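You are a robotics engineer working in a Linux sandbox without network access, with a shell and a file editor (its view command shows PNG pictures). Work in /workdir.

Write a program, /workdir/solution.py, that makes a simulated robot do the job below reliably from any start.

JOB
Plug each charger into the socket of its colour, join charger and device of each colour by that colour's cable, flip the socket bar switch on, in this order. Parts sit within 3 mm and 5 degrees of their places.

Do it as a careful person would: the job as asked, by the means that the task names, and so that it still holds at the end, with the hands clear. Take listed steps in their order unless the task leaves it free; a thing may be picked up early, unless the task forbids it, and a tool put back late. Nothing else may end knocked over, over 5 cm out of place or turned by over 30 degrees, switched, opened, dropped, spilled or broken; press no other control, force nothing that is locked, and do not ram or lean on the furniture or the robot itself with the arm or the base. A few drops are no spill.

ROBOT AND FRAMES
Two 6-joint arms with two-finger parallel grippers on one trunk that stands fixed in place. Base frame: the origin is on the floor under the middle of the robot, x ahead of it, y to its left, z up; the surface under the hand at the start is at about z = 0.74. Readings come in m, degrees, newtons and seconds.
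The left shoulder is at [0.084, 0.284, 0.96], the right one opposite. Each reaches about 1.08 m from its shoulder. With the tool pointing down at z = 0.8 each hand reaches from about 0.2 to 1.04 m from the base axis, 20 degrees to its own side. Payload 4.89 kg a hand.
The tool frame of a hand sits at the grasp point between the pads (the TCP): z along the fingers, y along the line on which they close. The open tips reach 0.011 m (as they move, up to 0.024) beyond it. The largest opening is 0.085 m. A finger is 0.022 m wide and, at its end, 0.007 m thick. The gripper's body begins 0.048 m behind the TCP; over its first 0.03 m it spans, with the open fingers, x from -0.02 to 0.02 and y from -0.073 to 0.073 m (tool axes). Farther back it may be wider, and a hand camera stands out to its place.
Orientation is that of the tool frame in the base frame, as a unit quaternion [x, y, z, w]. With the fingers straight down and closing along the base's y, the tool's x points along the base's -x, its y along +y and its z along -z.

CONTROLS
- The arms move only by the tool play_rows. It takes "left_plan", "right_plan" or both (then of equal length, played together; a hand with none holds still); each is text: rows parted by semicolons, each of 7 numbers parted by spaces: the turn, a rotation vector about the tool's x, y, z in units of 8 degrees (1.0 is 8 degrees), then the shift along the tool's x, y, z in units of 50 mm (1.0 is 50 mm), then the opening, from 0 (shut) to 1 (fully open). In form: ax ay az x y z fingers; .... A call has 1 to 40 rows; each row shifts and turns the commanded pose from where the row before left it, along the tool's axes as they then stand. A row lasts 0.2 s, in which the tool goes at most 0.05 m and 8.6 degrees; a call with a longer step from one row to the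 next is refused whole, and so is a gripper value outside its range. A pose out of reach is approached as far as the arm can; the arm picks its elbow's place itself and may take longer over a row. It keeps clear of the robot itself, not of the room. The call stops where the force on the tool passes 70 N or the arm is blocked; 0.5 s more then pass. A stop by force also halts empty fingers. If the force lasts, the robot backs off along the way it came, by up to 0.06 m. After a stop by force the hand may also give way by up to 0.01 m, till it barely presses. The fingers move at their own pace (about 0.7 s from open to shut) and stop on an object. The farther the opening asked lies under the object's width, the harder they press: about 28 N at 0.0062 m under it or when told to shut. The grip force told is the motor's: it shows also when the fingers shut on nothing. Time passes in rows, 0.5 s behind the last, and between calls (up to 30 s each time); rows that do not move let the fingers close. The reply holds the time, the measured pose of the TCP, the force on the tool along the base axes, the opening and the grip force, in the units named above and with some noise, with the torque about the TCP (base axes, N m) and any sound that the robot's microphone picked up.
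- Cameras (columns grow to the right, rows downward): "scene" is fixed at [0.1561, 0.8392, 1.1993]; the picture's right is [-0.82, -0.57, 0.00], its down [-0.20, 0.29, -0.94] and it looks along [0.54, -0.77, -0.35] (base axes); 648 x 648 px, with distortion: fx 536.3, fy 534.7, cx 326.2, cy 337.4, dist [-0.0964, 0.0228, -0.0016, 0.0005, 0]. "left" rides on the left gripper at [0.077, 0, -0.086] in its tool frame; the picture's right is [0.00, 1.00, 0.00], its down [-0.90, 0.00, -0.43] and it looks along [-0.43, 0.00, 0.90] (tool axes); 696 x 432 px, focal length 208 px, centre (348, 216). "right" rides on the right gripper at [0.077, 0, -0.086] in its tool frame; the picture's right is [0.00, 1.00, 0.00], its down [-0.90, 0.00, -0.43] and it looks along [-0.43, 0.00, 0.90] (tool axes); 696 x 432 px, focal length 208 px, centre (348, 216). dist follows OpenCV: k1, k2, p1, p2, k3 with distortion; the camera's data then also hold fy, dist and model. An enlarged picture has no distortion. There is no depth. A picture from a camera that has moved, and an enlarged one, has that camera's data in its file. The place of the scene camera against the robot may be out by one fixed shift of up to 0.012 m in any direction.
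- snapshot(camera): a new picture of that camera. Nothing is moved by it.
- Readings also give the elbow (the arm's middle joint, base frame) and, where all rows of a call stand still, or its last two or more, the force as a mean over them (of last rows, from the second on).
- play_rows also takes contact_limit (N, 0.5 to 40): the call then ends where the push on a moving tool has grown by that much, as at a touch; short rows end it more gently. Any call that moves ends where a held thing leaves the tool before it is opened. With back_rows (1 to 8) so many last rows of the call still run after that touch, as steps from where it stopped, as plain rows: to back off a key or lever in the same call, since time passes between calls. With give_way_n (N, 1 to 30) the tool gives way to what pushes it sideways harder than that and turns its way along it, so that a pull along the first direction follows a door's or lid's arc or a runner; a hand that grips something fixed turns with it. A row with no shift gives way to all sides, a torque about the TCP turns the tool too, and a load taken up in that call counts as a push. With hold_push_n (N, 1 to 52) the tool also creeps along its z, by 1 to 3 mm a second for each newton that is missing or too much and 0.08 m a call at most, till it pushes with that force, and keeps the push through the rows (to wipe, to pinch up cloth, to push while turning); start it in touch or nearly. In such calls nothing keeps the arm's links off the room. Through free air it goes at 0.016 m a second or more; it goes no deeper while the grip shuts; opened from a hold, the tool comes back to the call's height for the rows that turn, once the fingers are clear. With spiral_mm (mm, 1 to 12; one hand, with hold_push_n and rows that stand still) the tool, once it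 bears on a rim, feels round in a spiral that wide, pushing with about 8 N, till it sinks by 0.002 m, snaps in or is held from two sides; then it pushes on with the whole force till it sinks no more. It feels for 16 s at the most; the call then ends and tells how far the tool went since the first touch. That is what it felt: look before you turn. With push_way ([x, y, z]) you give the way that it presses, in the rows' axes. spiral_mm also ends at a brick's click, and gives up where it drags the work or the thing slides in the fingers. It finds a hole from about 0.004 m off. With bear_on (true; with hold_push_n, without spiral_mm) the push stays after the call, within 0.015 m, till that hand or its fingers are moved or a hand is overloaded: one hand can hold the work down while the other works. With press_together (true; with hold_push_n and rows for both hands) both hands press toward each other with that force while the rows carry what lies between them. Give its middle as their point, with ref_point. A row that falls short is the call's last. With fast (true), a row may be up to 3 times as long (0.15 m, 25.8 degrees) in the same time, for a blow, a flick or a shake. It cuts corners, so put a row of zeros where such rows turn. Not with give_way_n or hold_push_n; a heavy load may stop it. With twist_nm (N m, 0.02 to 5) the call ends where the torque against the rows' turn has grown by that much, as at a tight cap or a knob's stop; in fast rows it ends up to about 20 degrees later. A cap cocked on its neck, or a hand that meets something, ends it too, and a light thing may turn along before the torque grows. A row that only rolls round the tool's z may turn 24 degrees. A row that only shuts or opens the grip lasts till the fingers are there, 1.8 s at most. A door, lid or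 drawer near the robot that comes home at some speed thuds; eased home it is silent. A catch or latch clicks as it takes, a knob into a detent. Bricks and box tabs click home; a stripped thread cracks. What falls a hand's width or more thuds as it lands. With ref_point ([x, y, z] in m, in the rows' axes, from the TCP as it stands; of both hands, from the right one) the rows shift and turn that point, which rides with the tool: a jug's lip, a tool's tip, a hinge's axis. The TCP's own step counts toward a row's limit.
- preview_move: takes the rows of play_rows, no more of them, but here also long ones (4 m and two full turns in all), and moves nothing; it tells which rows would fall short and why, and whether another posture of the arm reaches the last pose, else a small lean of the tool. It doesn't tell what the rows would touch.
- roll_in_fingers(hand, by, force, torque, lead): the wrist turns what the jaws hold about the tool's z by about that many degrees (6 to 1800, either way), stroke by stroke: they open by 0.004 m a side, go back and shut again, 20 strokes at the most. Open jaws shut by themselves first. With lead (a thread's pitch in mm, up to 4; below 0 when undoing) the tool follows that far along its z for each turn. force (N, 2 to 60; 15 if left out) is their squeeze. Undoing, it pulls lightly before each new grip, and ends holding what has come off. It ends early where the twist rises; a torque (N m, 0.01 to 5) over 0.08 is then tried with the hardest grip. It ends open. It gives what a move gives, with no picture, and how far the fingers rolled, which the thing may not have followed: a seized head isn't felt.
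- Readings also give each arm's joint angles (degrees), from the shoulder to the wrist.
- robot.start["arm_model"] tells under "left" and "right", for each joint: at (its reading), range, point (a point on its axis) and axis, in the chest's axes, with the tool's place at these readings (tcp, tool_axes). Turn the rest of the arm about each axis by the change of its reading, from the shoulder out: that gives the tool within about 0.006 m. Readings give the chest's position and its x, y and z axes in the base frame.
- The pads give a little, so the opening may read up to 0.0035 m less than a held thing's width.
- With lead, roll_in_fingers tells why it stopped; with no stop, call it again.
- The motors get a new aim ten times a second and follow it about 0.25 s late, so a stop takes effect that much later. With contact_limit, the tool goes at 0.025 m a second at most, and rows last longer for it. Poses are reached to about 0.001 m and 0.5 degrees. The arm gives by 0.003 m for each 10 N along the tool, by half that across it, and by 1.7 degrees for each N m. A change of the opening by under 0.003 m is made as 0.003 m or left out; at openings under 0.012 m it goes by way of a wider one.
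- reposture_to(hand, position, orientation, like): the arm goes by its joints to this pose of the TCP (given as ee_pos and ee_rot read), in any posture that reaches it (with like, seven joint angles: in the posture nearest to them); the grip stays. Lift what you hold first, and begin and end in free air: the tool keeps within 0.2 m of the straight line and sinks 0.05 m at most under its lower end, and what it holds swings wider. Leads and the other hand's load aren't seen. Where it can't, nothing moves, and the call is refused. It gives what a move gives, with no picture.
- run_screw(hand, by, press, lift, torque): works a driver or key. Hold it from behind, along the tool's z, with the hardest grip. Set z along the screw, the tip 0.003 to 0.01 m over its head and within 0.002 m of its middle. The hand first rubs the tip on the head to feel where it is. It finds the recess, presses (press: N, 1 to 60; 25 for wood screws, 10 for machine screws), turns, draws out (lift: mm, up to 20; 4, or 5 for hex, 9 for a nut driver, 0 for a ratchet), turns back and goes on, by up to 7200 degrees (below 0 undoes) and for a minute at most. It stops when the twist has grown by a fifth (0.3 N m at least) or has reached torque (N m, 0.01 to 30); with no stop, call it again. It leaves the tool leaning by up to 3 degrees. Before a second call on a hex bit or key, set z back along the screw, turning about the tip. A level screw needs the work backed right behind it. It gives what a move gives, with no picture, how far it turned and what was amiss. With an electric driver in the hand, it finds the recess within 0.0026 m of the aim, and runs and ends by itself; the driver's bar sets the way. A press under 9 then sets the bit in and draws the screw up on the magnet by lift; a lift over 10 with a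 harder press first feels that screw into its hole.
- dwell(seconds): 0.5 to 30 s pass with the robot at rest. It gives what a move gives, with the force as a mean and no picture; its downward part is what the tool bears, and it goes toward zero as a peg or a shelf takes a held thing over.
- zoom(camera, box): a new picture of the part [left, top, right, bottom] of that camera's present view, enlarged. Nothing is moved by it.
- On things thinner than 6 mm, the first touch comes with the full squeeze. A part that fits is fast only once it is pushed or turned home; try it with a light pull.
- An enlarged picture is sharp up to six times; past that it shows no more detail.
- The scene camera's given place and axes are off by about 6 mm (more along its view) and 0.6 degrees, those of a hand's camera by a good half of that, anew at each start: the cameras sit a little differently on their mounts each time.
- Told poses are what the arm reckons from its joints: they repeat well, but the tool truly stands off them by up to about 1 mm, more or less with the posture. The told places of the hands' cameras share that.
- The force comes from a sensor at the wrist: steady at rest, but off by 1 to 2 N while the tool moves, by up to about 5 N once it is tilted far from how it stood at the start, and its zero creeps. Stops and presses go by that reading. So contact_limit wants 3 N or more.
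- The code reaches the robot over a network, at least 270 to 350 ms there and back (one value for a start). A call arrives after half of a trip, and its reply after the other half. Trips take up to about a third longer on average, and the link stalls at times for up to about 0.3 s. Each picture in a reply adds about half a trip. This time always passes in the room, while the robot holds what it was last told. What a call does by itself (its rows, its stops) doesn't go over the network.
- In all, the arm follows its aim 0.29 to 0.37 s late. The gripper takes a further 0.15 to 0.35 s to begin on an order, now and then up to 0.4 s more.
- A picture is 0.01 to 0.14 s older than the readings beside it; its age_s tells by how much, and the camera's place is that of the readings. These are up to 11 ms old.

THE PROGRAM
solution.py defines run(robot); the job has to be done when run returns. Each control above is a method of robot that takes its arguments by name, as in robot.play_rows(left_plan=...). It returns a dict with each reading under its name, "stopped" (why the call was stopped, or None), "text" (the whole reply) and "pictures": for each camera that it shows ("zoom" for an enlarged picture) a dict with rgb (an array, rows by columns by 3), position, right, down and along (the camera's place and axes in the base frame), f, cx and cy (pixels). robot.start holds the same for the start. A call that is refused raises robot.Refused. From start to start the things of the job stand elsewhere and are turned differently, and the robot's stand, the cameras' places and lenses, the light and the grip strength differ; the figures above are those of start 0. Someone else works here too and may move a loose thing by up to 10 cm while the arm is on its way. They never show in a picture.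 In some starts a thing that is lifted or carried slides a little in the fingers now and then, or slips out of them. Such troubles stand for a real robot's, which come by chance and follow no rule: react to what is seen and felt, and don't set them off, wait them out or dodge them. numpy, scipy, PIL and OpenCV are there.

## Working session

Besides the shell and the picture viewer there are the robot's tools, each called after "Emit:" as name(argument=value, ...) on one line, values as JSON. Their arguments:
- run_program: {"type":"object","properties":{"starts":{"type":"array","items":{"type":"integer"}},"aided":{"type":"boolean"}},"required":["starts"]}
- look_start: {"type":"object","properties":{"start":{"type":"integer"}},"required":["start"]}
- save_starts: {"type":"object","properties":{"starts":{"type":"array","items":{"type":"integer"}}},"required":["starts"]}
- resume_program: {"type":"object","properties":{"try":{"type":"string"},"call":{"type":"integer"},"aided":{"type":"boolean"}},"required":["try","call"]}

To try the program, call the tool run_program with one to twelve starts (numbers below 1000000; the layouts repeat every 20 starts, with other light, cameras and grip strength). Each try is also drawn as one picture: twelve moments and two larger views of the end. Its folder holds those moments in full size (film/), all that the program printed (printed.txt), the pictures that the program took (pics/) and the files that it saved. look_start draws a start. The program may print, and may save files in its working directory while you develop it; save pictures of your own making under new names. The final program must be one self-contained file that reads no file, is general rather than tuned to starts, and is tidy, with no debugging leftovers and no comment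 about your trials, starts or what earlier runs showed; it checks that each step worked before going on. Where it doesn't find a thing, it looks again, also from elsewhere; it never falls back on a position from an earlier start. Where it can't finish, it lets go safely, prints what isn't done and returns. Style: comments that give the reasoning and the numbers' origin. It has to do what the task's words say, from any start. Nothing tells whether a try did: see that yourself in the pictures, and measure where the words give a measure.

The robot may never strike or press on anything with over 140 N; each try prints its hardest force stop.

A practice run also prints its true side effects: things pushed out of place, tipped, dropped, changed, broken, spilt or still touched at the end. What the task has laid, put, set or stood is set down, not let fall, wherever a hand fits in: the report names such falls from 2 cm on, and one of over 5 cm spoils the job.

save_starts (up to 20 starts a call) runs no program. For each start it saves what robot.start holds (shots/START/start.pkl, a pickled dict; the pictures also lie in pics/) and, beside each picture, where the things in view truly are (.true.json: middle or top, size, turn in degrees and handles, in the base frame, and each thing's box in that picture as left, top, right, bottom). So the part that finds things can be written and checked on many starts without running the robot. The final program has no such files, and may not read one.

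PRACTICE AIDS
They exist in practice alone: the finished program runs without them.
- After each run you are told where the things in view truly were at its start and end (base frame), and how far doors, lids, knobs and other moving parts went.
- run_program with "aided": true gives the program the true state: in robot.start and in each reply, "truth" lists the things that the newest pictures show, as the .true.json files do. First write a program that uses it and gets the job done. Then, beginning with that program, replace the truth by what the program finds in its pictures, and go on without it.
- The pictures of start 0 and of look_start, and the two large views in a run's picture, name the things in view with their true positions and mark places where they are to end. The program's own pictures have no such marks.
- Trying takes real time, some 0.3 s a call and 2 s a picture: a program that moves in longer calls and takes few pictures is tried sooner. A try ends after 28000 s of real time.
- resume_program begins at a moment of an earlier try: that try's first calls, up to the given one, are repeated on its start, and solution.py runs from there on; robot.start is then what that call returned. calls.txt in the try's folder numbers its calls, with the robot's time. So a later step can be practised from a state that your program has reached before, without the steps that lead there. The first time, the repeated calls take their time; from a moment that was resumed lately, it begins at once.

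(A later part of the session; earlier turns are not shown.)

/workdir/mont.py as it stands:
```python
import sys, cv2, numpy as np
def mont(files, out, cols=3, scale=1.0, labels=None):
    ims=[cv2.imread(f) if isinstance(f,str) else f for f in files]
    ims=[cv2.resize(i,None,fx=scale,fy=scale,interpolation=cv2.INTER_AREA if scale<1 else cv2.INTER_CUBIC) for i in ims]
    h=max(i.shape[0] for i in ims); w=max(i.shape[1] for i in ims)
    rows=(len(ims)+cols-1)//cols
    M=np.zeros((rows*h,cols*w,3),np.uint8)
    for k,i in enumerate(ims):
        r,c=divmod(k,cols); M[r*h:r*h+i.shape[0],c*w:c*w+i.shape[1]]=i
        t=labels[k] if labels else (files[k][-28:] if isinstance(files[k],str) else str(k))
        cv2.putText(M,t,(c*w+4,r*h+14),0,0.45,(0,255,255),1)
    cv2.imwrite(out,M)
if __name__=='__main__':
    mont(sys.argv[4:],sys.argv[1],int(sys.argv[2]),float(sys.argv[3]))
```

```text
.........................................................................................................................................................................................................................................................................................................................................................................................................................................................................................................................................................................................................................................................................................................................................................................................................................................................................................................................................................................................................................................................................................................................................................................................................................................................................................................................................................................................................................................................................................................................................................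.................................................................................................................................................................................................................................................................................................................................................................................................................................................................................................................................................................................................................................................................................................................................................................................................................................................................

start 44: the program ran to its end; ended at 430 s after 223 calls; force stops 0; side effects: none; picture: runs/048_start44/film.png
truly, at the start (base frame, m): red charger middle [0.693, 0.362, 0.775], turned -172.0 degrees; green charger middle [0.704, 0.283, 0.775], turned -172.0 degrees; yellow charger middle [0.599, 0.35, 0.775], turned -172.0 degrees; purple charger middle [0.61, 0.27, 0.775], turned -172.0 degrees; red cable middle [0.634, -0.02, 0.746]; red wide plug middle [0.614, 0.144, 0.748], turned 91.0 degrees; red small plug middle [0.654, 0.143, 0.748], turned 88.0 degrees; green cable middle [0.55, -0.02, 0.746]; green wide plug middle [0.53, 0.144, 0.748], turned 91.0 degrees; green small plug middle [0.57, 0.143, 0.748], turned 87.0 degrees; yellow cable middle [0.634, -0.39, 0.746]; yellow wide plug middle [0.614, -0.226, 0.748], turned 91.0 degrees; yellow small plug middle [0.654, -0.227, 0.748], turned 89.0 degrees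; purple cable middle [0.55, -0.39, 0.746]; purple wide plug middle [0.53, -0.226, 0.748], turned 91.0 degrees; purple small plug middle [0.57, -0.227, 0.748], turned 89.0 degrees
truly, at the end (base frame, m): red charger middle [0.795, 0.412, 0.782], turned -81.0 degrees; green charger middle [0.795, 0.26, 0.782], turned 79.0 degrees; yellow charger middle [0.795, 0.184, 0.781], turned 1.0 degrees; purple charger middle [0.795, 0.336, 0.781], turned -30.0 degrees; red cable middle [0.634, -0.02, 0.746]; red wide plug middle [0.614, 0.144, 0.748], turned 91.0 degrees; red small plug middle [0.654, 0.143, 0.748], turned 88.0 degrees; green cable middle [0.55, -0.02, 0.746]; green wide plug middle [0.53, 0.144, 0.748], turned 91.0 degrees; green small plug middle [0.57, 0.143, 0.748], turned 87.0 degrees; yellow cable middle [0.634, -0.39, 0.746]; yellow wide plug middle [0.614, -0.226, 0.748], turned 91.0 degrees; yellow small plug middle [0.654, -0.227, 0.748], turned 89.0 degrees; purple cable middle [0.55, -0.39, 0.746]; purple wide plug middle [0.53, -0.226, 0.748], turned 91.0 degrees; purple small plug middle [0.57, -0.227, 0.748], turned 89.0 degrees
[ 0.2 -1.1  0.3]
   missed left [ 330.  420. 1010.] [-0.9  2.1 -6.7]
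END False 4 429.5 {'green charger': 1, 'red charger': 1, 'purple charger': 1, 'yellow charger': 1} 
............................................................................................................................................................................................................................................................................................................................................................................................................................................................................................................................................................................................................................................................................................................................................................................................................................................................................................................................................................................................................................................................................................................................................................................................................................................................................................................................................................................................................................................................................................................................................................................................................................................................................................................................................................................................................................................................................................................................................................................................................................................................................................................................................................................................................................................................................................................................................................................................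..............................

start 45: the program ran to its end; ended at 495 s after 257 calls; force stops 0; side effects: none; picture: runs/048_start45/film.png
truly, at the start (base frame, m): red charger middle [0.607, 0.35, 0.775], turned -180.0 degrees; green charger middle [0.607, 0.27, 0.775], turned -180.0 degrees; yellow charger middle [0.512, 0.35, 0.775], turned -180.0 degrees; purple charger middle [0.512, 0.27, 0.775], turned 180.0 degrees; red cable middle [0.584, -0.02, 0.746]; red wide plug middle [0.564, 0.144, 0.748], turned 91.0 degrees; red small plug middle [0.604, 0.143, 0.748], turned 88.0 degrees; green cable middle [0.5, -0.02, 0.746]; green wide plug middle [0.48, 0.144, 0.748], turned 91.0 degrees; green small plug middle [0.52, 0.143, 0.748], turned 87.0 degrees; yellow cable middle [0.584, -0.39, 0.746]; yellow wide plug middle [0.564, -0.226, 0.748], turned 91.0 degrees; yellow small plug middle [0.604, -0.227, 0.748], turned 89.0 degrees; purple cable middle [0.5, -0.39, 0.746]; purple wide plug middle [0.48, -0.226, 0.748], turned 91.0 degrees; purple small plug middle [0.52, -0.227, 0.748], turned 89.0 degrees
truly, at the end (base frame, m): red charger middle [0.694, 0.405, 0.753], turned 151.0 degrees; green charger middle [0.745, 0.26, 0.782], turned -82.0 degrees; yellow charger middle [0.745, 0.184, 0.782], turned 72.0 degrees; purple charger middle [0.744, 0.336, 0.781], turned -1.0 degrees; red cable middle [0.584, -0.02, 0.746]; red wide plug middle [0.564, 0.144, 0.748], turned 92.0 degrees; red small plug middle [0.604, 0.143, 0.748], turned 89.0 degrees; green cable middle [0.5, -0.02, 0.746]; green wide plug middle [0.48, 0.144, 0.748], turned 93.0 degrees; green small plug middle [0.52, 0.143, 0.748], turned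 88.0 degrees; yellow cable middle [0.584, -0.39, 0.746]; yellow wide plug middle [0.564, -0.226, 0.748], turned 91.0 degrees; yellow small plug middle [0.604, -0.227, 0.748], turned 89.0 degrees; purple cable middle [0.5, -0.39, 0.746]; purple wide plug middle [0.48, -0.226, 0.748], turned 91.0 degrees; purple small plug middle [0.52, -0.227, 0.748], turned 89.0 degrees
lug, yellow small plug, green small plug, purple small plug, switch.
END False 3 494.9 {'green charger': 1, 'red charger': 7, 'purple charger': 1, 'yellow charger': 1} 
.................................................................................................................................................................................................................................................................................................................................................................................................................................................................................................................................................................................................................................................................................................................................................................................................................................................................................................................................................................................................................................................................................................................................................................................................................................................................................................................................................................................................................................................................................................................................................................................................................................................................................................................................................................................................................................................................................................................................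.........................................................................................................................................................................................................................................................................................................................................................................................................................................................................................

start 46: the program ran to its end; ended at 742 s after 369 calls; force stops 0; side effects: none; picture: runs/048_start46/film.png
truly, at the start (base frame, m): red charger middle [0.671, 0.353, 0.775], turned 180.0 degrees; green charger middle [0.671, 0.273, 0.775], turned 180.0 degrees; yellow charger middle [0.576, 0.354, 0.775], turned 180.0 degrees; purple charger middle [0.576, 0.274, 0.775], turned 180.0 degrees; red cable middle [0.634, -0.02, 0.746]; red wide plug middle [0.614, 0.144, 0.748], turned 91.0 degrees; red small plug middle [0.654, 0.143, 0.748], turned 88.0 degrees; green cable middle [0.55, -0.02, 0.746]; green wide plug middle [0.53, 0.144, 0.748], turned 91.0 degrees; green small plug middle [0.57, 0.143, 0.748], turned 87.0 degrees; yellow cable middle [0.634, -0.39, 0.746]; yellow wide plug middle [0.614, -0.226, 0.748], turned 91.0 degrees; yellow small plug middle [0.654, -0.227, 0.748], turned 89.0 degrees; purple cable middle [0.55, -0.39, 0.746]; purple wide plug middle [0.53, -0.226, 0.748], turned 91.0 degrees; purple small plug middle [0.57, -0.227, 0.748], turned 89.0 degrees
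truly, at the end (base frame, m): red charger middle [0.795, 0.412, 0.783], turned 161.0 degrees; green charger middle [0.763, 0.295, 0.764], turned -80.0 degrees; yellow charger middle [0.795, 0.184, 0.782], turned -87.0 degrees; purple charger middle [0.648, 0.293, 0.775], turned -168.0 degrees; red cable middle [0.634, -0.02, 0.746]; red wide plug middle [0.614, 0.144, 0.748], turned 91.0 degrees; red small plug middle [0.654, 0.143, 0.748], turned 88.0 degrees; green cable middle [0.55, -0.02, 0.746]; green wide plug middle [0.53, 0.144, 0.748], turned 91.0 degrees; green small plug middle [0.57, 0.143, 0.748], turned 87.0 degrees; yellow cable middle [0.634, -0.39, 0.746]; yellow wide plug middle [0.614, -0.226, 0.748], turned 91.0 degrees; yellow small plug middle [0.654, -0.227, 0.748], turned 89.0 degrees; purple cable middle [0.55, -0.39, 0.746]; purple wide plug middle [0.53, -0.226, 0.748], turned 91.0 degrees; purple small plug middle [0.57, -0.227, 0.748], turned 89.0 degrees
lug, yellow small plug, green small plug, purple small plug, switch.
END False 2 741.7 {'green charger': 7, 'red charger': 1, 'yellow charger': 1, 'purple charger': 6} 
..........................................................................................................................................................................................................................................................................................................................................................................................................................................................................................................................................................................................................................................................................................................................................................................................................................................................................................................................................................................................................................................................................................................................................................................................................................................................................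................................................................................................................................................................................................................................................................................................................................................................................................................................................................................................................................................................................................................................................................................................................................................................................................................................................................................................................................................................................................................................................................................................................................................

start 47: the program ran to its end; ended at 545 s after 275 calls; force stops 0; side effects: none; picture: runs/048_start47/film.png
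truly, at the start (base frame, m): red charger middle [0.708, 0.341, 0.775], turned 167.0 degrees; green charger middle [0.69, 0.263, 0.775], turned 167.0 degrees; yellow charger middle [0.615, 0.362, 0.775], turned 167.0 degrees; purple charger middle [0.597, 0.284, 0.775], turned 167.0 degrees; red cable middle [0.634, -0.02, 0.746]; red wide plug middle [0.614, 0.144, 0.748], turned 91.0 degrees; red small plug middle [0.654, 0.143, 0.748], turned 88.0 degrees; green cable middle [0.55, -0.02, 0.746]; green wide plug middle [0.53, 0.144, 0.748], turned 91.0 degrees; green small plug middle [0.57, 0.143, 0.748], turned 87.0 degrees; yellow cable middle [0.634, -0.39, 0.746]; yellow wide plug middle [0.614, -0.226, 0.748], turned 91.0 degrees; yellow small plug middle [0.654, -0.227, 0.748], turned 89.0 degrees; purple cable middle [0.55, -0.39, 0.746]; purple wide plug middle [0.53, -0.226, 0.748], turned 91.0 degrees; purple small plug middle [0.57, -0.227, 0.748], turned 89.0 degrees
truly, at the end (base frame, m): red charger middle [0.795, 0.412, 0.782], turned -86.0 degrees; green charger middle [0.795, 0.26, 0.782], turned 70.0 degrees; yellow charger middle [0.795, 0.184, 0.781], turned 6.0 degrees; purple charger middle [0.795, 0.336, 0.782], turned -84.0 degrees; red cable middle [0.634, -0.02, 0.746]; red wide plug middle [0.614, 0.144, 0.748], turned 142.0 degrees; red small plug middle [0.654, 0.143, 0.748], turned 132.0 degrees; green cable middle [0.55, -0.02, 0.746]; green wide plug middle [0.53, 0.144, 0.748], turned 147.0 degrees; green small plug middle [0.57, 0.143, 0.748], turned 135.0 degrees; yellow cable middle [0.634, -0.39, 0.746]; yellow wide plug middle [0.614, -0.226, 0.748], turned 91.0 degrees; yellow small plug middle [0.654, -0.227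, 0.748], turned 89.0 degrees; purple cable middle [0.55, -0.39, 0.746]; purple wide plug middle [0.53, -0.226, 0.748], turned 91.0 degrees; purple small plug middle [0.57, -0.227, 0.748], turned 89.0 degrees
[-0.1 -1.2 -0.3]
   missed left [ 330.  420. 1010.] [-0.7  0.9 -3.8]
END False 4 545.3 {'red charger': 5, 'green charger': 1, 'yellow charger': 1, 'purple charger': 1} 
......................................................................................................................................................................................................................................................................................................................................................................................................................................................................................................................................................................................................................................................................................................................................................................................................................................................................................................................................................................................................................................................................................................................................................................................................................................................................................................................................................................................................................................................................................................................................................................................................................................................................................................................................................................................................................................................................................................................................................................................................................................................................................................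....................................................................................................................................................................................................................................................................................................................

start 50: the program ran to its end; ended at 472 s after 242 calls; force stops 0; side effects: none; picture: runs/048_start50/film.png
truly, at the start (base frame, m): red charger middle [0.823, 0.279, 0.775], turned 178.0 degrees; green charger middle [0.82, 0.199, 0.775], turned 178.0 degrees; yellow charger middle [0.728, 0.282, 0.775], turned 178.0 degrees; purple charger middle [0.725, 0.202, 0.775], turned 178.0 degrees; red cable middle [0.734, -0.07, 0.746]; red wide plug middle [0.714, 0.094, 0.748], turned 91.0 degrees; red small plug middle [0.754, 0.093, 0.748], turned 88.0 degrees; green cable middle [0.65, -0.07, 0.746]; green wide plug middle [0.63, 0.094, 0.748], turned 91.0 degrees; green small plug middle [0.67, 0.093, 0.748], turned 87.0 degrees; yellow cable middle [0.734, -0.44, 0.746]; yellow wide plug middle [0.714, -0.276, 0.748], turned 91.0 degrees; yellow small plug middle [0.754, -0.277, 0.748], turned 89.0 degrees; purple cable middle [0.65, -0.44, 0.746]; purple wide plug middle [0.63, -0.276, 0.748], turned 91.0 degrees; purple small plug middle [0.67, -0.277, 0.748], turned 89.0 degrees
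truly, at the end (base frame, m): red charger middle [0.895, 0.362, 0.782], turned 57.0 degrees; green charger middle [0.894, 0.211, 0.781], turned -20.0 degrees; yellow charger middle [0.895, 0.134, 0.781], turned -12.0 degrees; purple charger middle [0.895, 0.286, 0.781], turned 0.0 degrees; red cable middle [0.734, -0.07, 0.746]; red wide plug middle [0.714, 0.094, 0.748], turned 91.0 degrees; red small plug middle [0.754, 0.093, 0.748], turned 88.0 degrees; green cable middle [0.65, -0.07, 0.746]; green wide plug middle [0.63, 0.094, 0.748], turned 92.0 degrees; green small plug middle [0.67, 0.093, 0.748], turned 88.0 degrees; yellow cable middle [0.734, -0.44, 0.746]; yellow wide plug middle [0.714, -0.276, 0.748], turned 91.0 degrees; yellow small plug middle [0.754, -0.277, 0.748], turned 89.0 degrees; purple cable middle [0.65, -0.44, 0.746]; purple wide plug middle [0.63, -0.276, 0.748], turned 91.0 degrees; purple small plug middle [0.67, -0.277, 0.748], turned 89.0 degrees
[ 0.2 -0.9  0.2]
   missed left [ 330.  420. 1010.] [ 0.   0.8 -6.4]
END False 4 471.9 {'red charger': 1, 'green charger': 1, 'yellow charger': 5, 'purple charger': 1} 
..............................................................................................................................................................................................................................................................................................................................................................................................................................................................................................................................................................................................................................................................................................................................................................................................................................................................................................................................................................................................................................................................................................................................................................................................................................................................................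............................................................................................................................................................................................................................................................................................................................................................................................................................................................................................................................................................................................................................................................................................................................................................................................................................................................................................................................................................................................................................................................................................................................................

start 51: the program ran to its end; ended at 373 s after 198 calls; force stops 0; side effects: none; picture: runs/048_start51/film.png
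truly, at the start (base frame, m): red charger middle [0.729, 0.357, 0.775], turned 175.0 degrees; green charger middle [0.721, 0.277, 0.775], turned 175.0 degrees; yellow charger middle [0.634, 0.365, 0.775], turned 175.0 degrees; purple charger middle [0.627, 0.286, 0.775], turned 175.0 degrees; red cable middle [0.684, -0.02, 0.746]; red wide plug middle [0.664, 0.144, 0.748], turned 91.0 degrees; red small plug middle [0.704, 0.143, 0.748], turned 88.0 degrees; green cable middle [0.6, -0.02, 0.746]; green wide plug middle [0.58, 0.144, 0.748], turned 91.0 degrees; green small plug middle [0.62, 0.143, 0.748], turned 87.0 degrees; yellow cable middle [0.684, -0.39, 0.746]; yellow wide plug middle [0.664, -0.226, 0.748], turned 91.0 degrees; yellow small plug middle [0.704, -0.227, 0.748], turned 89.0 degrees; purple cable middle [0.6, -0.39, 0.746]; purple wide plug middle [0.58, -0.226, 0.748], turned 91.0 degrees; purple small plug middle [0.62, -0.227, 0.748], turned 89.0 degrees
truly, at the end (base frame, m): red charger middle [0.845, 0.412, 0.782], turned -65.0 degrees; green charger middle [0.845, 0.26, 0.781], turned -48.0 degrees; yellow charger middle [0.845, 0.184, 0.782], turned -160.0 degrees; purple charger middle [0.845, 0.336, 0.782], turned -95.0 degrees; red cable middle [0.684, -0.02, 0.746]; red wide plug middle [0.664, 0.144, 0.748], turned 91.0 degrees; red small plug middle [0.704, 0.143, 0.748], turned 88.0 degrees; green cable middle [0.6, -0.02, 0.746]; green wide plug middle [0.58, 0.144, 0.748], turned 91.0 degrees; green small plug middle [0.62, 0.143, 0.748], turned 87.0 degrees; yellow cable middle [0.684, -0.39, 0.746]; yellow wide plug middle [0.664, -0.226, 0.748], turned 91.0 degrees; yellow small plug middle [0.704, -0.227, 0.748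], turned 89.0 degrees; purple cable middle [0.6, -0.39, 0.746]; purple wide plug middle [0.58, -0.226, 0.748], turned 91.0 degrees; purple small plug middle [0.62, -0.227, 0.748], turned 89.0 degrees
[-0.1 -0.5  0.2]
   missed left [ 330.  420. 1010.] [-1.2 -0.1 -4.1]
END False 4 372.8 {'red charger': 1, 'green charger': 1, 'yellow charger': 1, 'purple charger': 1} 
..............................................................................................................................................................................................................................................................................................................................................................................................................................................................................................................................................................................................................................................................................................................................................................................................................................................................................................................................................................................................................................................................................................................................................................................................................................................................................................................................................................................................................................................................................................................................................................................................................................................................................................................................................................................................................................................................................................................................................................................................................................................................................................................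............................................................................................................................................................................................................................................................................................................

start 54: the program ran to its end; ended at 921 s after 525 calls; force stops 0; side effects: none; picture: runs/048_start54/film.png
truly, at the start (base frame, m): red charger middle [0.776, 0.351, 0.775], turned 171.0 degrees; green charger middle [0.764, 0.272, 0.775], turned 171.0 degrees; yellow charger middle [0.682, 0.366, 0.775], turned 171.0 degrees; purple charger middle [0.67, 0.286, 0.775], turned 171.0 degrees; red cable middle [0.734, -0.02, 0.746]; red wide plug middle [0.714, 0.144, 0.748], turned 91.0 degrees; red small plug middle [0.754, 0.143, 0.748], turned 88.0 degrees; green cable middle [0.65, -0.02, 0.746]; green wide plug middle [0.63, 0.144, 0.748], turned 91.0 degrees; green small plug middle [0.67, 0.143, 0.748], turned 87.0 degrees; yellow cable middle [0.734, -0.39, 0.746]; yellow wide plug middle [0.714, -0.226, 0.748], turned 91.0 degrees; yellow small plug middle [0.754, -0.227, 0.748], turned 89.0 degrees; purple cable middle [0.65, -0.39, 0.746]; purple wide plug middle [0.63, -0.226, 0.748], turned 91.0 degrees; purple small plug middle [0.67, -0.227, 0.748], turned 89.0 degrees
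truly, at the end (base frame, m): red charger middle [0.895, 0.412, 0.783], turned 161.0 degrees; green charger middle [0.894, 0.26, 0.78], turned 0.0 degrees; yellow charger middle [0.878, 0.204, 0.76], turned 45.0 degrees; purple charger middle [0.895, 0.336, 0.782], turned 130.0 degrees; red cable middle [0.734, -0.02, 0.746]; red wide plug middle [0.714, 0.144, 0.748], turned 99.0 degrees; red small plug middle [0.754, 0.143, 0.748], turned 94.0 degrees; green cable middle [0.65, -0.02, 0.746]; green wide plug middle [0.63, 0.144, 0.748], turned 99.0 degrees; green small plug middle [0.67, 0.143, 0.748], turned 94.0 degrees; yellow cable middle [0.734, -0.39, 0.746]; yellow wide plug middle [0.714, -0.226, 0.748], turned 91.0 degrees; yellow small plug middle [0.754, -0.227, 0.748], turned 89.0 degrees; purple cable middle [0.65, -0.39, 0.746]; purple wide plug middle [0.63, -0.226, 0.748], turned 91.0 degrees; purple small plug middle [0.67, -0.227, 0.748], turned 89.0 degrees
lug, yellow small plug, green small plug, purple small plug, switch.
END False 3 920.9 {'red charger': 3, 'green charger': 1, 'yellow charger': 7, 'purple charger': 2} 
.................................................................................................................................................................................................................................................................................................................................................................................................................................................................................................................................................................................................................................................................................................................................................................................................................................................................................................................................................................................................................................................................................................................................................................................................................................................................................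.........................................................................................................................................................................................................................................................................................................................................................................................................................................................................................................................................................................................................................................................................................................................................................................................................................................................................................................................................................................................................................................................................................................................................

start 55: the program ran to its end; ended at 390 s after 213 calls; force stops 0; side effects: none; picture: runs/048_start55/film.png
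truly, at the start (base frame, m): red charger middle [0.662, 0.325, 0.775], turned 180.0 degrees; green charger middle [0.662, 0.245, 0.775], turned 180.0 degrees; yellow charger middle [0.567, 0.326, 0.775], turned 180.0 degrees; purple charger middle [0.567, 0.246, 0.775], turned 180.0 degrees; red cable middle [0.584, -0.02, 0.746]; red wide plug middle [0.564, 0.144, 0.748], turned 91.0 degrees; red small plug middle [0.604, 0.143, 0.748], turned 88.0 degrees; green cable middle [0.5, -0.02, 0.746]; green wide plug middle [0.48, 0.144, 0.748], turned 91.0 degrees; green small plug middle [0.52, 0.143, 0.748], turned 87.0 degrees; yellow cable middle [0.584, -0.39, 0.746]; yellow wide plug middle [0.564, -0.226, 0.748], turned 91.0 degrees; yellow small plug middle [0.604, -0.227, 0.748], turned 89.0 degrees; purple cable middle [0.5, -0.39, 0.746]; purple wide plug middle [0.48, -0.226, 0.748], turned 91.0 degrees; purple small plug middle [0.52, -0.227, 0.748], turned 89.0 degrees
truly, at the end (base frame, m): red charger middle [0.745, 0.412, 0.782], turned 36.0 degrees; green charger middle [0.745, 0.259, 0.782], turned 64.0 degrees; yellow charger middle [0.745, 0.184, 0.782], turned 59.0 degrees; purple charger middle [0.745, 0.336, 0.781], turned 5.0 degrees; red cable middle [0.584, -0.02, 0.746]; red wide plug middle [0.564, 0.144, 0.748], turned 88.0 degrees; red small plug middle [0.604, 0.143, 0.748], turned 86.0 degrees; green cable middle [0.5, -0.02, 0.746]; green wide plug middle [0.48, 0.144, 0.748], turned 89.0 degrees; green small plug middle [0.52, 0.143, 0.748], turned 85.0 degrees; yellow cable middle [0.584, -0.39, 0.746]; yellow wide plug middle [0.564, -0.226, 0.748], turned 91.0 degrees; yellow small plug middle [0.604, -0.227, 0.748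], turned 89.0 degrees; purple cable middle [0.5, -0.39, 0.746]; purple wide plug middle [0.48, -0.226, 0.748], turned 91.0 degrees; purple small plug middle [0.52, -0.227, 0.748], turned 89.0 degrees
[ 1.  -0.8  0.2]
   missed left [ 330.  420. 1010.] [-1.3 -1.  -3.8]
END False 4 389.8 {'red charger': 1, 'green charger': 1, 'yellow charger': 2, 'purple charger': 1} 
..............................................................................................................................................................................................................................................................................................................................................................................................................................................................................................................................................................................................................................................................................................................................................................................................................................................................................................................................................................................................................................................................................................................................................................................................................................................................................................................................................................................................................................................................................................................................................................................................................................................................................................................................................................................................................................................................................................................................................................................................................................................................................................................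............................................................................................................................................................................................................................................................................................................

start 58: the program ran to its end; ended at 481 s after 239 calls; force stops 0; side effects: none; picture: runs/048_start58/film.png
truly, at the start (base frame, m): red charger middle [0.829, 0.291, 0.775], turned 171.0 degrees; green charger middle [0.817, 0.212, 0.775], turned 171.0 degrees; yellow charger middle [0.735, 0.306, 0.775], turned 171.0 degrees; purple charger middle [0.723, 0.227, 0.775], turned 171.0 degrees; red cable middle [0.734, -0.07, 0.746]; red wide plug middle [0.714, 0.094, 0.748], turned 91.0 degrees; red small plug middle [0.754, 0.093, 0.748], turned 88.0 degrees; green cable middle [0.65, -0.07, 0.746]; green wide plug middle [0.63, 0.094, 0.748], turned 91.0 degrees; green small plug middle [0.67, 0.093, 0.748], turned 87.0 degrees; yellow cable middle [0.734, -0.44, 0.746]; yellow wide plug middle [0.714, -0.276, 0.748], turned 91.0 degrees; yellow small plug middle [0.754, -0.277, 0.748], turned 89.0 degrees; purple cable middle [0.65, -0.44, 0.746]; purple wide plug middle [0.63, -0.276, 0.748], turned 91.0 degrees; purple small plug middle [0.67, -0.277, 0.748], turned 89.0 degrees
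truly, at the end (base frame, m): red charger middle [0.895, 0.362, 0.781], turned -16.0 degrees; green charger middle [0.895, 0.21, 0.782], turned 89.0 degrees; yellow charger middle [0.895, 0.134, 0.781], turned 21.0 degrees; purple charger middle [0.895, 0.286, 0.781], turned -8.0 degrees; red cable middle [0.734, -0.07, 0.746]; red wide plug middle [0.714, 0.094, 0.748], turned 93.0 degrees; red small plug middle [0.754, 0.093, 0.748], turned 90.0 degrees; green cable middle [0.65, -0.07, 0.746]; green wide plug middle [0.63, 0.094, 0.748], turned 94.0 degrees; green small plug middle [0.67, 0.093, 0.748], turned 89.0 degrees; yellow cable middle [0.734, -0.44, 0.746]; yellow wide plug middle [0.714, -0.276, 0.748], turned 91.0 degrees; yellow small plug middle [0.754, -0.277, 0.748], turned 89.0 degrees; purple cable middle [0.65, -0.44, 0.746]; purple wide plug middle [0.63, -0.276, 0.748], turned 91.0 degrees; purple small plug middle [0.67, -0.277, 0.748], turned 89.0 degrees
[-0.  -1.2  0. ]
   missed left [ 330.  420. 1010.] [-2.1  1.5 -6.5]
END False 4 481.3 {'red charger': 1, 'green charger': 1, 'yellow charger': 1, 'purple charger': 1} 
...............................................................................................................................................................................................................................................................................................................................................................................................................................................................................................................................................................................................................................................................................................................................................................................................................................................................................................................................................................................................................................................................................................................................................................................................................................................................................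...........................................................................................................................................................................................................................................................................................................................................................................................................................................................................................................................................................................................................................................................................................................................................................................................................................................................................................................................................................................................................................................................................................................................................
```

```bash
cd /workdir && cat > tmp/dl.sh <<'EOF'
grep -E "=====|DROP|failed|closed|lying|slanted|toppled|elsewhere|not there|Stopped|clear|fit .* [a-z]+ \[" runs/$1/printed.txt | grep -v " port \| held " | cut -c1-130
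EOF
for s in 45 47 50; do echo "#### $s"; sh tmp/dl.sh 048_start$s; done
```

```text
#### 45
===== green charger 0 left t 90.0
   fit 29 lying [598.  270.8 774.7   0.3  -0.9   0.6] 0.91
   closed 40.0 [598.1 270.8 788.1] [0.2 0.1 0.2]
   DROP green charger [683.2 253.7 799.9   8.6   0.1  -0. ]
A go at the green charger failed: practice drop.
===== green charger 1 left t 114.9
   fit 32 lying [697.3 241.4 751.    2.6   0.5   1.7] 0.98
   closed 40.300000000000004 [696.9 240.9 764.3] [2.6 0.2 1.7]
===== red charger 0 left t 157.6
   fit 38 lying [597.6 350.7 775.2   0.1  -0.3   0.5] 0.95
   closed 40.0 [597.4 350.4 788.4] [0.  0.3 0. ]
   DROP red charger [655.5 414.3 798.9  -5.7   0.2   0.1]
A go at the red charger failed: practice drop.
===== red charger 1 left t 182.2
   fit 41 lying [686.7 409.8 751.2 -37.8  -1.1  -3.2] 0.84
   fit 41 slanted [686.8 409.9 751.1 -37.8  -1.1  -2.5] 0.84
A go at the red charger failed: a finger met something beside the red charger.
===== purple charger 0 left t 201.6
   fit 44 lying [502.8 271.  774.8   0.1  -0.4   0.9] 0.90
   closed 40.0 [502.7 271.1 787.5] [ 0.  -0.1  0.1]
   DROP purple charger [691.4 329.9 822.5  -5.4  -0.    0.1]
A go at the purple charger failed: practice drop.
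===== purple charger 1 left t 223.5
   fit 47 lying [691.4 330.2 752.2  -7.8  -0.5  -3.8] 0.78
   fit 47 slanted [691.4 330.3 752.1  -7.7  -0.3  -2.5] 0.83
   fit 47 slanted [691.4 330.2 752.2  -7.8  -0.6  -3.9] 0.78
   closed 41.0 [692.  331.  764.4] [-7.8 -0.3 -3.8]
===== yellow charger 0 left t 275.9
   fit 53 lying [502.6 350.9 775.5   0.2   0.1   1.5] 0.87
   closed 40.0 [502.4 351.3 788.6] [ 0.2 -0.   0. ]
   DROP yellow charger [647.1 191.  799.1  -1.3  -0.1  -0.1]
A go at the yellow charger failed: practice drop.
===== yellow charger 1 left t 301.4
   fit 56 lying [697.8 190.  739.8   0.9   0.4  -2.2] 0.33
   fit 56 slanted [692.5 190.  739.7   0.9   0.3  -1.4] 0.39
   fit 56 slanted [689.6 189.9 758.4   0.8  -0.  -89.8] 0.96
   fit 60 lying [684.3 184.7 772.7   0.8   0.2   1.2] 0.36
   fit 60 slanted [684.4 181.7 772.5   0.9   0.4   2.1] 0.45
   fit 60 slanted [689.1 189.9 758.8   0.8   0.2 -89.9] 0.96
   closed 56.2 [688.7 180.4 785.8] [91.1 20.3 -0.6]
   fit 63 lying [596.5 291.4 776.1  -0.2  -0.2   0.9] 0.90
   closed 40.0 [596.9 291.2 788.2] [-0.1 -0.2  1.1]
===== red charger 2 left t 399.7
   fit 69 lying [686.8 410.3 751.7 -37.5  -0.5   2.8] 0.97
A go at the red charger failed: a finger met something beside the red charger.
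===== red charger 3 left t 418.4
   fit 72 lying [686.7 409.8 751.1 -37.9  -0.9  -3.3] 0.86
A go at the red charger failed: a finger met something beside the red charger.
===== red charger 4 left t 437.8
   fit 75 lying [686.9 409.7 751.3 -37.9  -0.9  -3.4] 0.85
   fit 75 slanted [686.9 409.7 751.2 -37.8  -0.9  -2.4] 0.86
A go at the red charger failed: a finger met something beside the red charger.
===== red charger 5 left t 457.9
   fit 78 lying [686.8 410.2 751.8 -37.5  -0.7   2.7] 0.97
A go at the red charger failed: a finger met something beside the red charger.
===== red charger 6 left t 475.5
   fit 81 lying [686.8 410.2 751.7 -37.5  -0.6   2.7] 0.98
A go at the red charger failed: a finger met something beside the red charger.
Stopped: a finger met something beside the red charger. Not done: red charger, red wide plug, yellow wide plug, green wide plug, p
#### 47
===== red charger 0 left t 95.0
   fit 29 lying [699.7 343.4 775.6 -12.4  -0.1   1.3] 0.96
   closed 39.9 [699.2 343.  788.6] [-12.3  -0.    0.2]
   DROP red charger [702.1 410.1 799.    0.3   0.1  -0.1]
A go at the red charger failed: practice drop.
===== red charger 1 left t 120.6
   fit 32 lying [703.8 416.5 752.6  -4.   -1.8   1.3] 0.97
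A go at the red charger failed: a finger met something beside the red charger.
===== green charger 0 left t 140.4
   fit 35 lying [682.  264.6 775.7 -12.7  -0.2   1.2] 1.00
   closed 39.9 [682.  264.7 788.3] [-12.7   0.1  -0.1]
   DROP green charger [690.2 258.5 798.6   9.6   0.1   0.1]
A go at the green charger failed: practice drop.
===== green charger 1 left t 164.8
   fit 38 lying [690.  258.9 775.9   8.2  -0.6   0.7] 0.89
   closed 39.9 [690.2 258.9 789. ] [ 8.4 -0.5  0.8]
===== yellow charger 0 left t 214.7
   fit 44 lying [606.5 363.8 776.8 -12.7  -0.3   1.3] 0.89
   closed 39.9 [606.7 363.5 789.3] [-12.7   0.1   0.1]
   DROP yellow charger [719.1 190.5 823.1 -10.2   0.2   0. ]
A go at the yellow charger failed: practice drop.
===== yellow charger 1 left t 237.4
   fit 48 lying [713.3 140.1 753.1   0.6  -0.4   0.7] 0.91
   closed 56.099999999999994 [713.5 148.9 777. ] [-89.1  20.1  -0.2]
   fit 50 lying [490.6 345.7 774.6  12.1   0.6  -1.9] 0.36
   fit 50 slanted [489.6 344.7 775.3  13.    7.7   6.3] 0.34
   fit 50 slanted [494.7 350.5 760.3  11.8  -0.4 -89.2] 0.88
   fit 54 lying [490.7 345.5 774.8  12.1   0.4  -2.1] 0.37
   fit 54 slanted [491.9 343.9 770.8  12.   -0.5  12.3] 0.39
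   fit 54 slanted [494.5 350.5 761.   11.8  -0.4 -89.4] 0.95
   closed 56.099999999999994 [493.2 360.  787.1] [-78.   20.2  -0.4]
   fit 57 lying [439.3 286.8 753.8   1.3  -0.7   0.5] 0.99
   closed 39.9 [439.5 286.9 766.4] [ 1.1 -0.6  0.5]
===== purple charger 0 left t 370.3
   fit 63 lying [589.2 285.5 776.1 -12.9  -0.5   0.5] 1.00
   closed 39.9 [589.4 285.4 788.6] [-13.    0.1   0.2]
   DROP purple charger [702.3 331.6 798.8   0.2   0.3  -0.1]
A go at the purple charger failed: practice drop.
===== purple charger 1 left t 395.7
   fit 66 lying [703.  338.4 775.7   0.5   0.    0.9] 0.97
   closed 39.9 [703.1 338.1 788.8] [0.6 0.  0.8]
===== red charger 2 left t 441.3
   fit 72 lying [703.7 416.7 753.2  -4.1  -2.3   1.4] 0.93
A go at the red charger failed: a finger met something beside the red charger.
===== red charger 3 left t 460.7
   fit 75 lying [703.9 416.5 752.3  -3.9  -1.5   1.4] 0.98
A go at the red charger failed: a finger met something beside the red charger.
===== red charger 4 left t 479.3
   fit 78 lying [703.7 416.7 752.8  -4.1  -1.2   1.3] 0.97
A go at the red charger failed: a finger met something beside the red charger.
===== red charger 5 left t 500.0
   fit 81 lying [703.7 416.7 752.4  -4.   -0.7   1.5] 0.98
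   closed 39.9 [703.9 416.9 767.6] [-3.9 -0.4  1.2]
#### 50
===== red charger 0 left t 99.9
   fit 29 lying [814.4 279.2 776.1  -1.8  -0.4  -0.7] 0.81
   fit 29 slanted [814.4 279.2 776.1  -1.8  -0.4  -0.8] 0.81
   closed 40.0 [814.8 279.2 788.8] [-1.8 -0.1  0.1]
   DROP red charger [794.4 362.8 799.7  -0.8  -0.2   0.2]
A go at the red charger failed: practice drop.
===== green charger 0 left t 125.7
   fit 32 lying [812.1 199.5 775.7  -1.6   0.2  -0.1] 0.83
   fit 32 slanted [812.1 199.5 775.7  -1.6   0.2  -0.1] 0.83
   closed 40.0 [811.9 199.3 787.9] [-1.6 -0.1  0.1]
   DROP green charger [792.4 213.3 799.   -8.1   0.1   0.1]
A go at the green charger failed: practice drop.
===== red charger 1 left t 150.2
   fit 35 lying [799.4 361.3 753.8  -0.6  -2.1   0.5] 0.76
   fit 35 slanted [799.4 361.3 753.8  -0.6  -2.2   0.5] 0.76
   fit 35 slanted [799.4 361.3 753.8  -0.6  -2.1   0.5] 0.76
   closed 40.0 [800.1 360.8 768.1] [-0.8 -1.1  0.5]
===== green charger 1 left t 201.2
   fit 41 lying [792.2 212.6 776.4  -7.8  -0.    1.3] 0.98
   closed 40.0 [792.  212.  789.8] [-8.  -0.2  1.1]
===== yellow charger 0 left t 250.5
   fit 47 lying [718.9 282.3 776.7  -1.5   0.1   1.6] 0.91
   closed 40.0 [719.5 282.4 789.6] [-1.4  0.1  0. ]
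   DROP yellow charger [805.6 128.5 799.   10.5   0.1  -0.1]
A go at the yellow charger failed: practice drop.
===== yellow charger 1 left t 276.6
   fit 50 lying [839.4 125.7 753.8  16.6   1.   -0.5] 0.74
   fit 50 slanted [839.4 125.7 753.8  16.6   1.1  -0.5] 0.74
   fit 50 slanted [839.4 125.7 753.8  16.6   1.1  -0.5] 0.74
A go at the yellow charger failed: a finger met something beside the yellow charger.
===== purple charger 0 left t 296.0
   fit 53 lying [717.1 202.6 776.2  -1.5  -0.3   0.7] 0.91
   closed 40.0 [717.4 202.7 789.5] [-1.3 -0.2 -0.2]
   DROP purple charger [801.3 288.6 799.2  -6.2  -0.1  -0. ]
A go at the purple charger failed: practice drop.
===== purple charger 1 left t 321.0
   fit 56 lying [801.5 289.  776.5  -4.9  -0.6  -1.1] 0.81
   fit 56 slanted [801.5 289.  776.5  -4.9  -0.6  -1.1] 0.81
   closed 40.0 [801.4 289.3 789.6] [-4.9 -0.4 -0.8]
===== yellow charger 2 left t 367.3
   fit 62 lying [839.5 125.8 753.5  16.5   0.3  -0.6] 0.75
   fit 62 slanted [839.5 125.8 753.4  16.5   0.3  -0.6] 0.75
   fit 62 slanted [839.5 125.8 753.5  16.5   0.3  -0.6] 0.75
A go at the yellow charger failed: a finger met something beside the yellow charger.
===== yellow charger 3 left t 387.8
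   fit 65 lying [839.4 125.7 753.3  16.6   1.   -1. ] 0.74
   fit 65 slanted [839.4 125.7 753.3  16.6   1.1  -1.1] 0.74
   fit 65 slanted [839.4 125.7 753.3  16.6   1.1  -1.1] 0.74
A go at the yellow charger failed: a finger met something beside the yellow charger.
===== yellow charger 4 left t 407.7
   fit 68 lying [839.4 125.7 753.4  16.6   1.1  -1.4] 0.78
   fit 68 slanted [839.3 125.7 753.4  16.6   1.2  -1.5] 0.78
   fit 68 slanted [839.3 125.7 753.4  16.6   1.2  -1.5] 0.78
A go at the yellow charger failed: a finger met something beside the yellow charger.
===== yellow charger 5 left t 427.4
   fit 71 lying [839.4 125.8 753.3  16.7   1.4   1. ] 0.99
   closed 40.0 [839.5 125.5 767. ] [16.8  0.8  1. ]
```

```bash
cd /workdir && for s in 46 54; do echo "#### $s"; sh tmp/dl.sh 048_start$s | grep -v slanted; done; python3 mont.py tmp/chk.png 3 0.8 runs/048_start45/fit_069_lying.jpg runs/048_start47/fit_072_lying.jpg runs/048_start50/fit_062_lying.jpg
```

```text
#### 46
===== green charger 0 left t 97.9
   fit 29 lying [661.7 273.6 774.9  -0.2  -1.3  -0.2] 0.86
   closed 40.0 [661.4 273.7 788. ] [-0.3  0.1  0. ]
   DROP green charger [735.7 263.3 799.2   3.3   0.    0.2]
A go at the green charger failed: practice drop.
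===== green charger 1 left t 124.3
   fit 32 lying [762.6 295.9 746.7   9.5 -12.9   0.9] 0.32
   fit 36 lying [746.7 288.5 780.6  10.4  -1.7   3.6] 0.32
A go at the green charger failed: a finger met something beside the green charger.
===== red charger 0 left t 163.7
   fit 40 lying [661.9 353.6 775.   -0.2   0.1   0.9] 0.90
   closed 40.0 [662.2 353.8 787.8] [-0.1 -0.   0.1]
   DROP red charger [730.4 414.8 799.5   8.6  -0.2   0. ]
A go at the red charger failed: practice drop.
===== red charger 1 left t 189.3
   fit 43 lying [729.1 424.1 751.   13.3  -1.   -1.5] 0.71
   closed 40.0 [729.4 424.9 764.2] [13.2 -0.8 -4.3]
===== yellow charger 0 left t 232.5
   fit 49 lying [566.3 353.9 775.6  -0.3   0.1   1.2] 0.88
   closed 40.0 [566.9 353.7 788.7] [-0.5  0.1  0. ]
   DROP yellow charger [717.2 177.2 799.9  -3.6   0.   -0.1]
A go at the yellow charger failed: practice drop.
===== yellow charger 1 left t 260.0
   fit 52 lying [721.5 179.2 751.9  17.9  -1.    0.5] 0.99
   closed 40.0 [722.  178.8 764.7] [17.8 -0.7  0.5]
===== purple charger 0 left t 302.4
   fit 58 lying [566.  273.8 775.3  -0.4  -0.2   0.6] 0.88
   closed 40.0 [566.5 273.9 788. ] [-0.5 -0.   0.1]
   DROP purple charger [716.3 338.1 823.1  -2.7   0.3  -0.1]
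A go at the purple charger failed: practice drop.
===== purple charger 1 left t 325.0
   fit 62 lying [711.2 327.7 774.7   6.7  -2.7   0.7] 0.84
   closed 56.0 [711.9 327.7 798.5] [-83.2  -0.2  -2.6]
   fit 64 lying [635.1 289.8 775.2  14.6  -0.    1.1] 0.94
   closed 40.0 [635.2 289.3 787.9] [14.5 -0.2  1.1]
A go at the purple charger failed: something lies in front of the purple socket.
===== green charger 2 left t 395.3
   fit 68 lying [747.6 285.2 781.4  10.5  -2.1   0.2] 0.35
   fit 72 lying [746.6 288.6 781.3  10.8  -0.5   1.1] 0.33
A go at the green charger failed: a finger met something beside the green charger.
===== green charger 3 left t 433.1
   fit 76 lying [763.4 295.7 746.2   9.9 -12.7  -0.2] 0.30
   fit 80 lying [746.7 288.5 781.3  11.1  -0.1   1.3] 0.33
A go at the green charger failed: a finger met something beside the green charger.
===== purple charger 2 left t 469.9
   fit 84 lying [635.6 289.5 775.5  14.5  -0.2   1.3] 0.96
   closed 40.0 [635.5 289.5 788.5] [14.5 -0.2  0.1]
A go at the purple charger failed: something lies in front of the purple socket.
===== purple charger 3 left t 510.8
   fit 88 lying [636.  289.4 775.3  14.5  -0.1   1.1] 0.92
   closed 40.0 [636.1 288.7 788. ] [14.6 -0.1  0.9]
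A go at the purple charger failed: something lies in front of the purple socket.
===== green charger 4 left t 550.7
   fit 92 lying [754.9 294.  747.   10.1 -11.2  -1.7] 0.35
   fit 96 lying [747.  288.5 780.8  11.2  -0.    1.8] 0.33
A go at the green charger failed: a finger met something beside the green charger.
===== green charger 5 left t 587.0
   fit 100 lying [754.5 293.9 748.5  10.  -12.1  -2.7] 0.32
   fit 104 lying [747.3 288.4 780.5  11.    0.2   3.1] 0.33
A go at the green charger failed: a finger met something beside the green charger.
===== purple charger 4 left t 624.1
   fit 108 lying [637.3 289.8 775.6  14.   -0.3   0.9] 0.91
   closed 40.0 [637.2 289.8 788.3] [13.8 -0.2  0. ]
A go at the purple charger failed: something lies in front of the purple socket.
===== purple charger 5 left t 663.5
   fit 112 lying [638.1 290.5 775.6  13.8  -0.2   0.9] 0.90
   closed 40.0 [638.2 290.4 788.2] [13.6 -0.1  0.8]
A go at the purple charger failed: something lies in front of the purple socket.
===== green charger 6 left t 703.9
   fit 116 lying [754.9 293.8 747.7   9.9 -11.8  -3.9] 0.32
   fit 120 lying [747.6 288.5 780.4  11.1   0.1   3.4] 0.34
A go at the green charger failed: a finger met something beside the green charger.
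Stopped: a finger met something beside the green charger. Not done: green charger, purple charger, red wide plug, yellow wide plug
#### 54
===== red charger 0 left t 92.7
   fit 29 lying [767.3 352.8 777.1  -8.7  -0.3   0.6] 0.88
   closed 40.2 [767.7 352.6 790.1] [-8.8  0.1  0. ]
   DROP red charger [810.4 414.6 799.1  -4.1   0.3  -0.1]
A go at the red charger failed: practice drop.
===== red charger 1 left t 117.5
   fit 32 lying [814.1 423.3 753.   10.4  -2.    0.3] 0.81
A go at the red charger failed: a finger met something beside the red charger.
===== green charger 0 left t 137.8
   fit 35 lying [755.3 272.7 776.4  -9.   -0.2   1. ] 0.92
   closed 40.2 [755.8 272.5 789.3] [-8.8 -0.1  0.1]
   DROP green charger [811.6 254.9 799.2   7.9   0.    0.1]
A go at the green charger failed: practice drop.
===== green charger 1 left t 162.2
   fit 38 lying [826.1 260.1 772.8  -7.2  -1.    0.9] 0.42
   closed 40.2 [830.  259.4 777.2] [ -7.3 -18.2   0.3]
===== yellow charger 0 left t 203.7
   fit 44 lying [673.4 366.6 777.6  -9.   -0.1   1.4] 0.89
   closed 40.2 [673.7 366.6 790.5] [-8.9  0.  -0.3]
   DROP yellow charger [796.8 188.6 823.1  -8.1  -0.1  -0. ]
A go at the yellow charger failed: practice drop.
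===== yellow charger 1 left t 225.2
   fit 48 lying [878.  204.3 744.3 -44.5   1.6  -4.7] 0.37
   fit 53 lying [878.5 215.1 771.7 -44.9  -0.1  -1.1] 0.34
   fit 56 lying [874.5 214.6 760.2 -44.2   2.6   5.6] 0.43
   fit 61 lying [877.4 215.7 777.3 -45.   -0.3  -2.1] 0.18
   fit 64 lying [874.1 207.1 739.4 -44.3   2.1   0.3] 0.40
   fit 69 lying [876.3 217.  770.1 -45.   -0.3   2. ] 0.50
   fit 72 lying [876.8 207.2 747.6 -45.3  -1.3   0.8] 0.24
A go at the yellow charger failed: the yellow charger could not be made out.
===== purple charger 0 left t 322.3
   fit 76 lying [661.2 287.4 776.8  -9.   -0.2   1. ] 0.97
   closed 40.2 [661.2 287.6 789.7] [-9.1  0.1  0.1]
   DROP purple charger [793.3 334.4 798.7  -1.6   0.4  -0.1]
A go at the purple charger failed: practice drop.
===== purple charger 1 left t 347.0
   fit 79 lying [794.6 339.8 775.7  -1.7  -2.4   1.3] 0.81
   closed 0.0 [794.6 338.9 788. ] [-1.9 -1.3  1.2]
A go at the purple charger failed: the fingers closed to 0.0 mm on the purple charger.
===== yellow charger 2 left t 368.9
   fit 83 lying [862.9 207.8 774.4 -44.5   1.3   0.9] 0.44
   fit 88 lying [878.5 214.8 770.7 -45.   -0.5   1.7] 0.34
   fit 91 lying [874.  207.4 740.3 -44.3   2.2   0.5] 0.40
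   fit 96 lying [877.3 215.3 775.5 -45.    0.   -1.9] 0.18
   fit 99 lying [874.4 213.8 757.1 -44.    3.4   7.7] 0.43
   fit 104 lying [877.  215.6 777.4 -44.9  -0.5  -1.3] 0.17
   fit 107 lying [874.  207.1 740.3 -44.3   2.2  -0.7] 0.39
A go at the yellow charger failed: the yellow charger could not be made out.
===== yellow charger 3 left t 468.0
   fit 112 lying [877.1 215.9 776.5 -45.   -0.4  -2.2] 0.17
   fit 115 lying [874.6 213.7 757.4 -44.3   2.5   8.6] 0.42
   fit 120 lying [877.1 216.  769.8 -45.2  -1.    2.6] 0.39
   fit 123 lying [873.9 207.1 740.  -44.3   2.2  -0.3] 0.40
   fit 128 lying [881.1 212.5 771.8 -45.1  -0.7  -5.6] 0.37
   fit 131 lying [873.8 207.3 740.6 -44.3   2.3  -0.6] 0.39
   fit 136 lying [876.9 215.9 775.4 -44.9  -0.9  -1.6] 0.17
A go at the yellow charger failed: the yellow charger could not be made out.
===== red charger 2 left t 561.8
   fit 139 lying [814.4 423.4 752.9  10.5  -1.6   0.6] 0.76
A go at the red charger failed: a finger met something beside the red charger.
===== red charger 3 left t 582.4
   fit 142 lying [814.3 423.3 753.   10.4  -1.9   0.3] 0.82
   closed 40.2 [814.6 423.3 767.2] [10.4 -1.   0.3]
===== purple charger 2 left t 628.2
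   fit 148 lying [735.9 275.6 777.  -10.4  -0.2   0.8] 0.89
   closed 40.2 [736.  275.6 789.9] [-10.4   0.2   0.1]
===== yellow charger 4 left t 673.5
   fit 155 lying [877.2 215.5 777.1 -45.   -0.6  -1.3] 0.18
   fit 158 lying [873.8 207.3 740.1 -44.3   2.2  -1.1] 0.38
   fit 163 lying [877.2 215.5 776.9 -45.1  -0.1  -1.6] 0.19
   fit 166 lying [873.6 207.5 741.7 -44.8   0.1  -1.7] 0.44
   fit 171 lying [878.5 214.8 771.  -45.   -0.4  -0.9] 0.33
   fit 174 lying [877.  204.5 740.1 -44.4   1.6   1.8] 0.37
   fit 179 lying [875.9 217.7 771.4 -45.   -0.2  -0.2] 0.50
A go at the yellow charger failed: a finger met something beside the yellow charger.
===== yellow charger 5 left t 776.2
   fit 183 lying [863.1 207.8 774.1 -44.6   0.9  -0.5] 0.42
   fit 188 lying [877.  215.5 777.3 -45.2  -0.   -0.7] 0.19
   fit 191 lying [874.4 213.8 757.3 -44.3   2.3   5.1] 0.38
   fit 196 lying [877.1 215.9 777.  -45.    0.5  -2.2] 0.18
   fit 199 lying [877.2 204.4 739.9 -44.5   1.4   1.7] 0.36
   fit 204 lying [877.2 215.8 776.1 -44.9  -0.4  -3.2] 0.19
   fit 207 lying [874.1 207.2 740.1 -44.4   1.9  -1. ] 0.39
A go at the yellow charger failed: the yellow charger could not be made out.
===== yellow charger 6 left t 870.1
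   fit 212 lying [877.1 215.7 776.4 -44.9  -0.5  -1.5] 0.19
   fit 215 lying [874.5 214.4 758.8 -43.8   4.2   9. ] 0.41
   fit 220 lying [876.2 217.2 770.4 -44.9  -0.1   0.8] 0.50
A go at the yellow charger failed: a finger met something beside the yellow charger.
Stopped: a finger met something beside the yellow charger. Not done: yellow charger, red wide plug, yellow wide plug, green wide p
```

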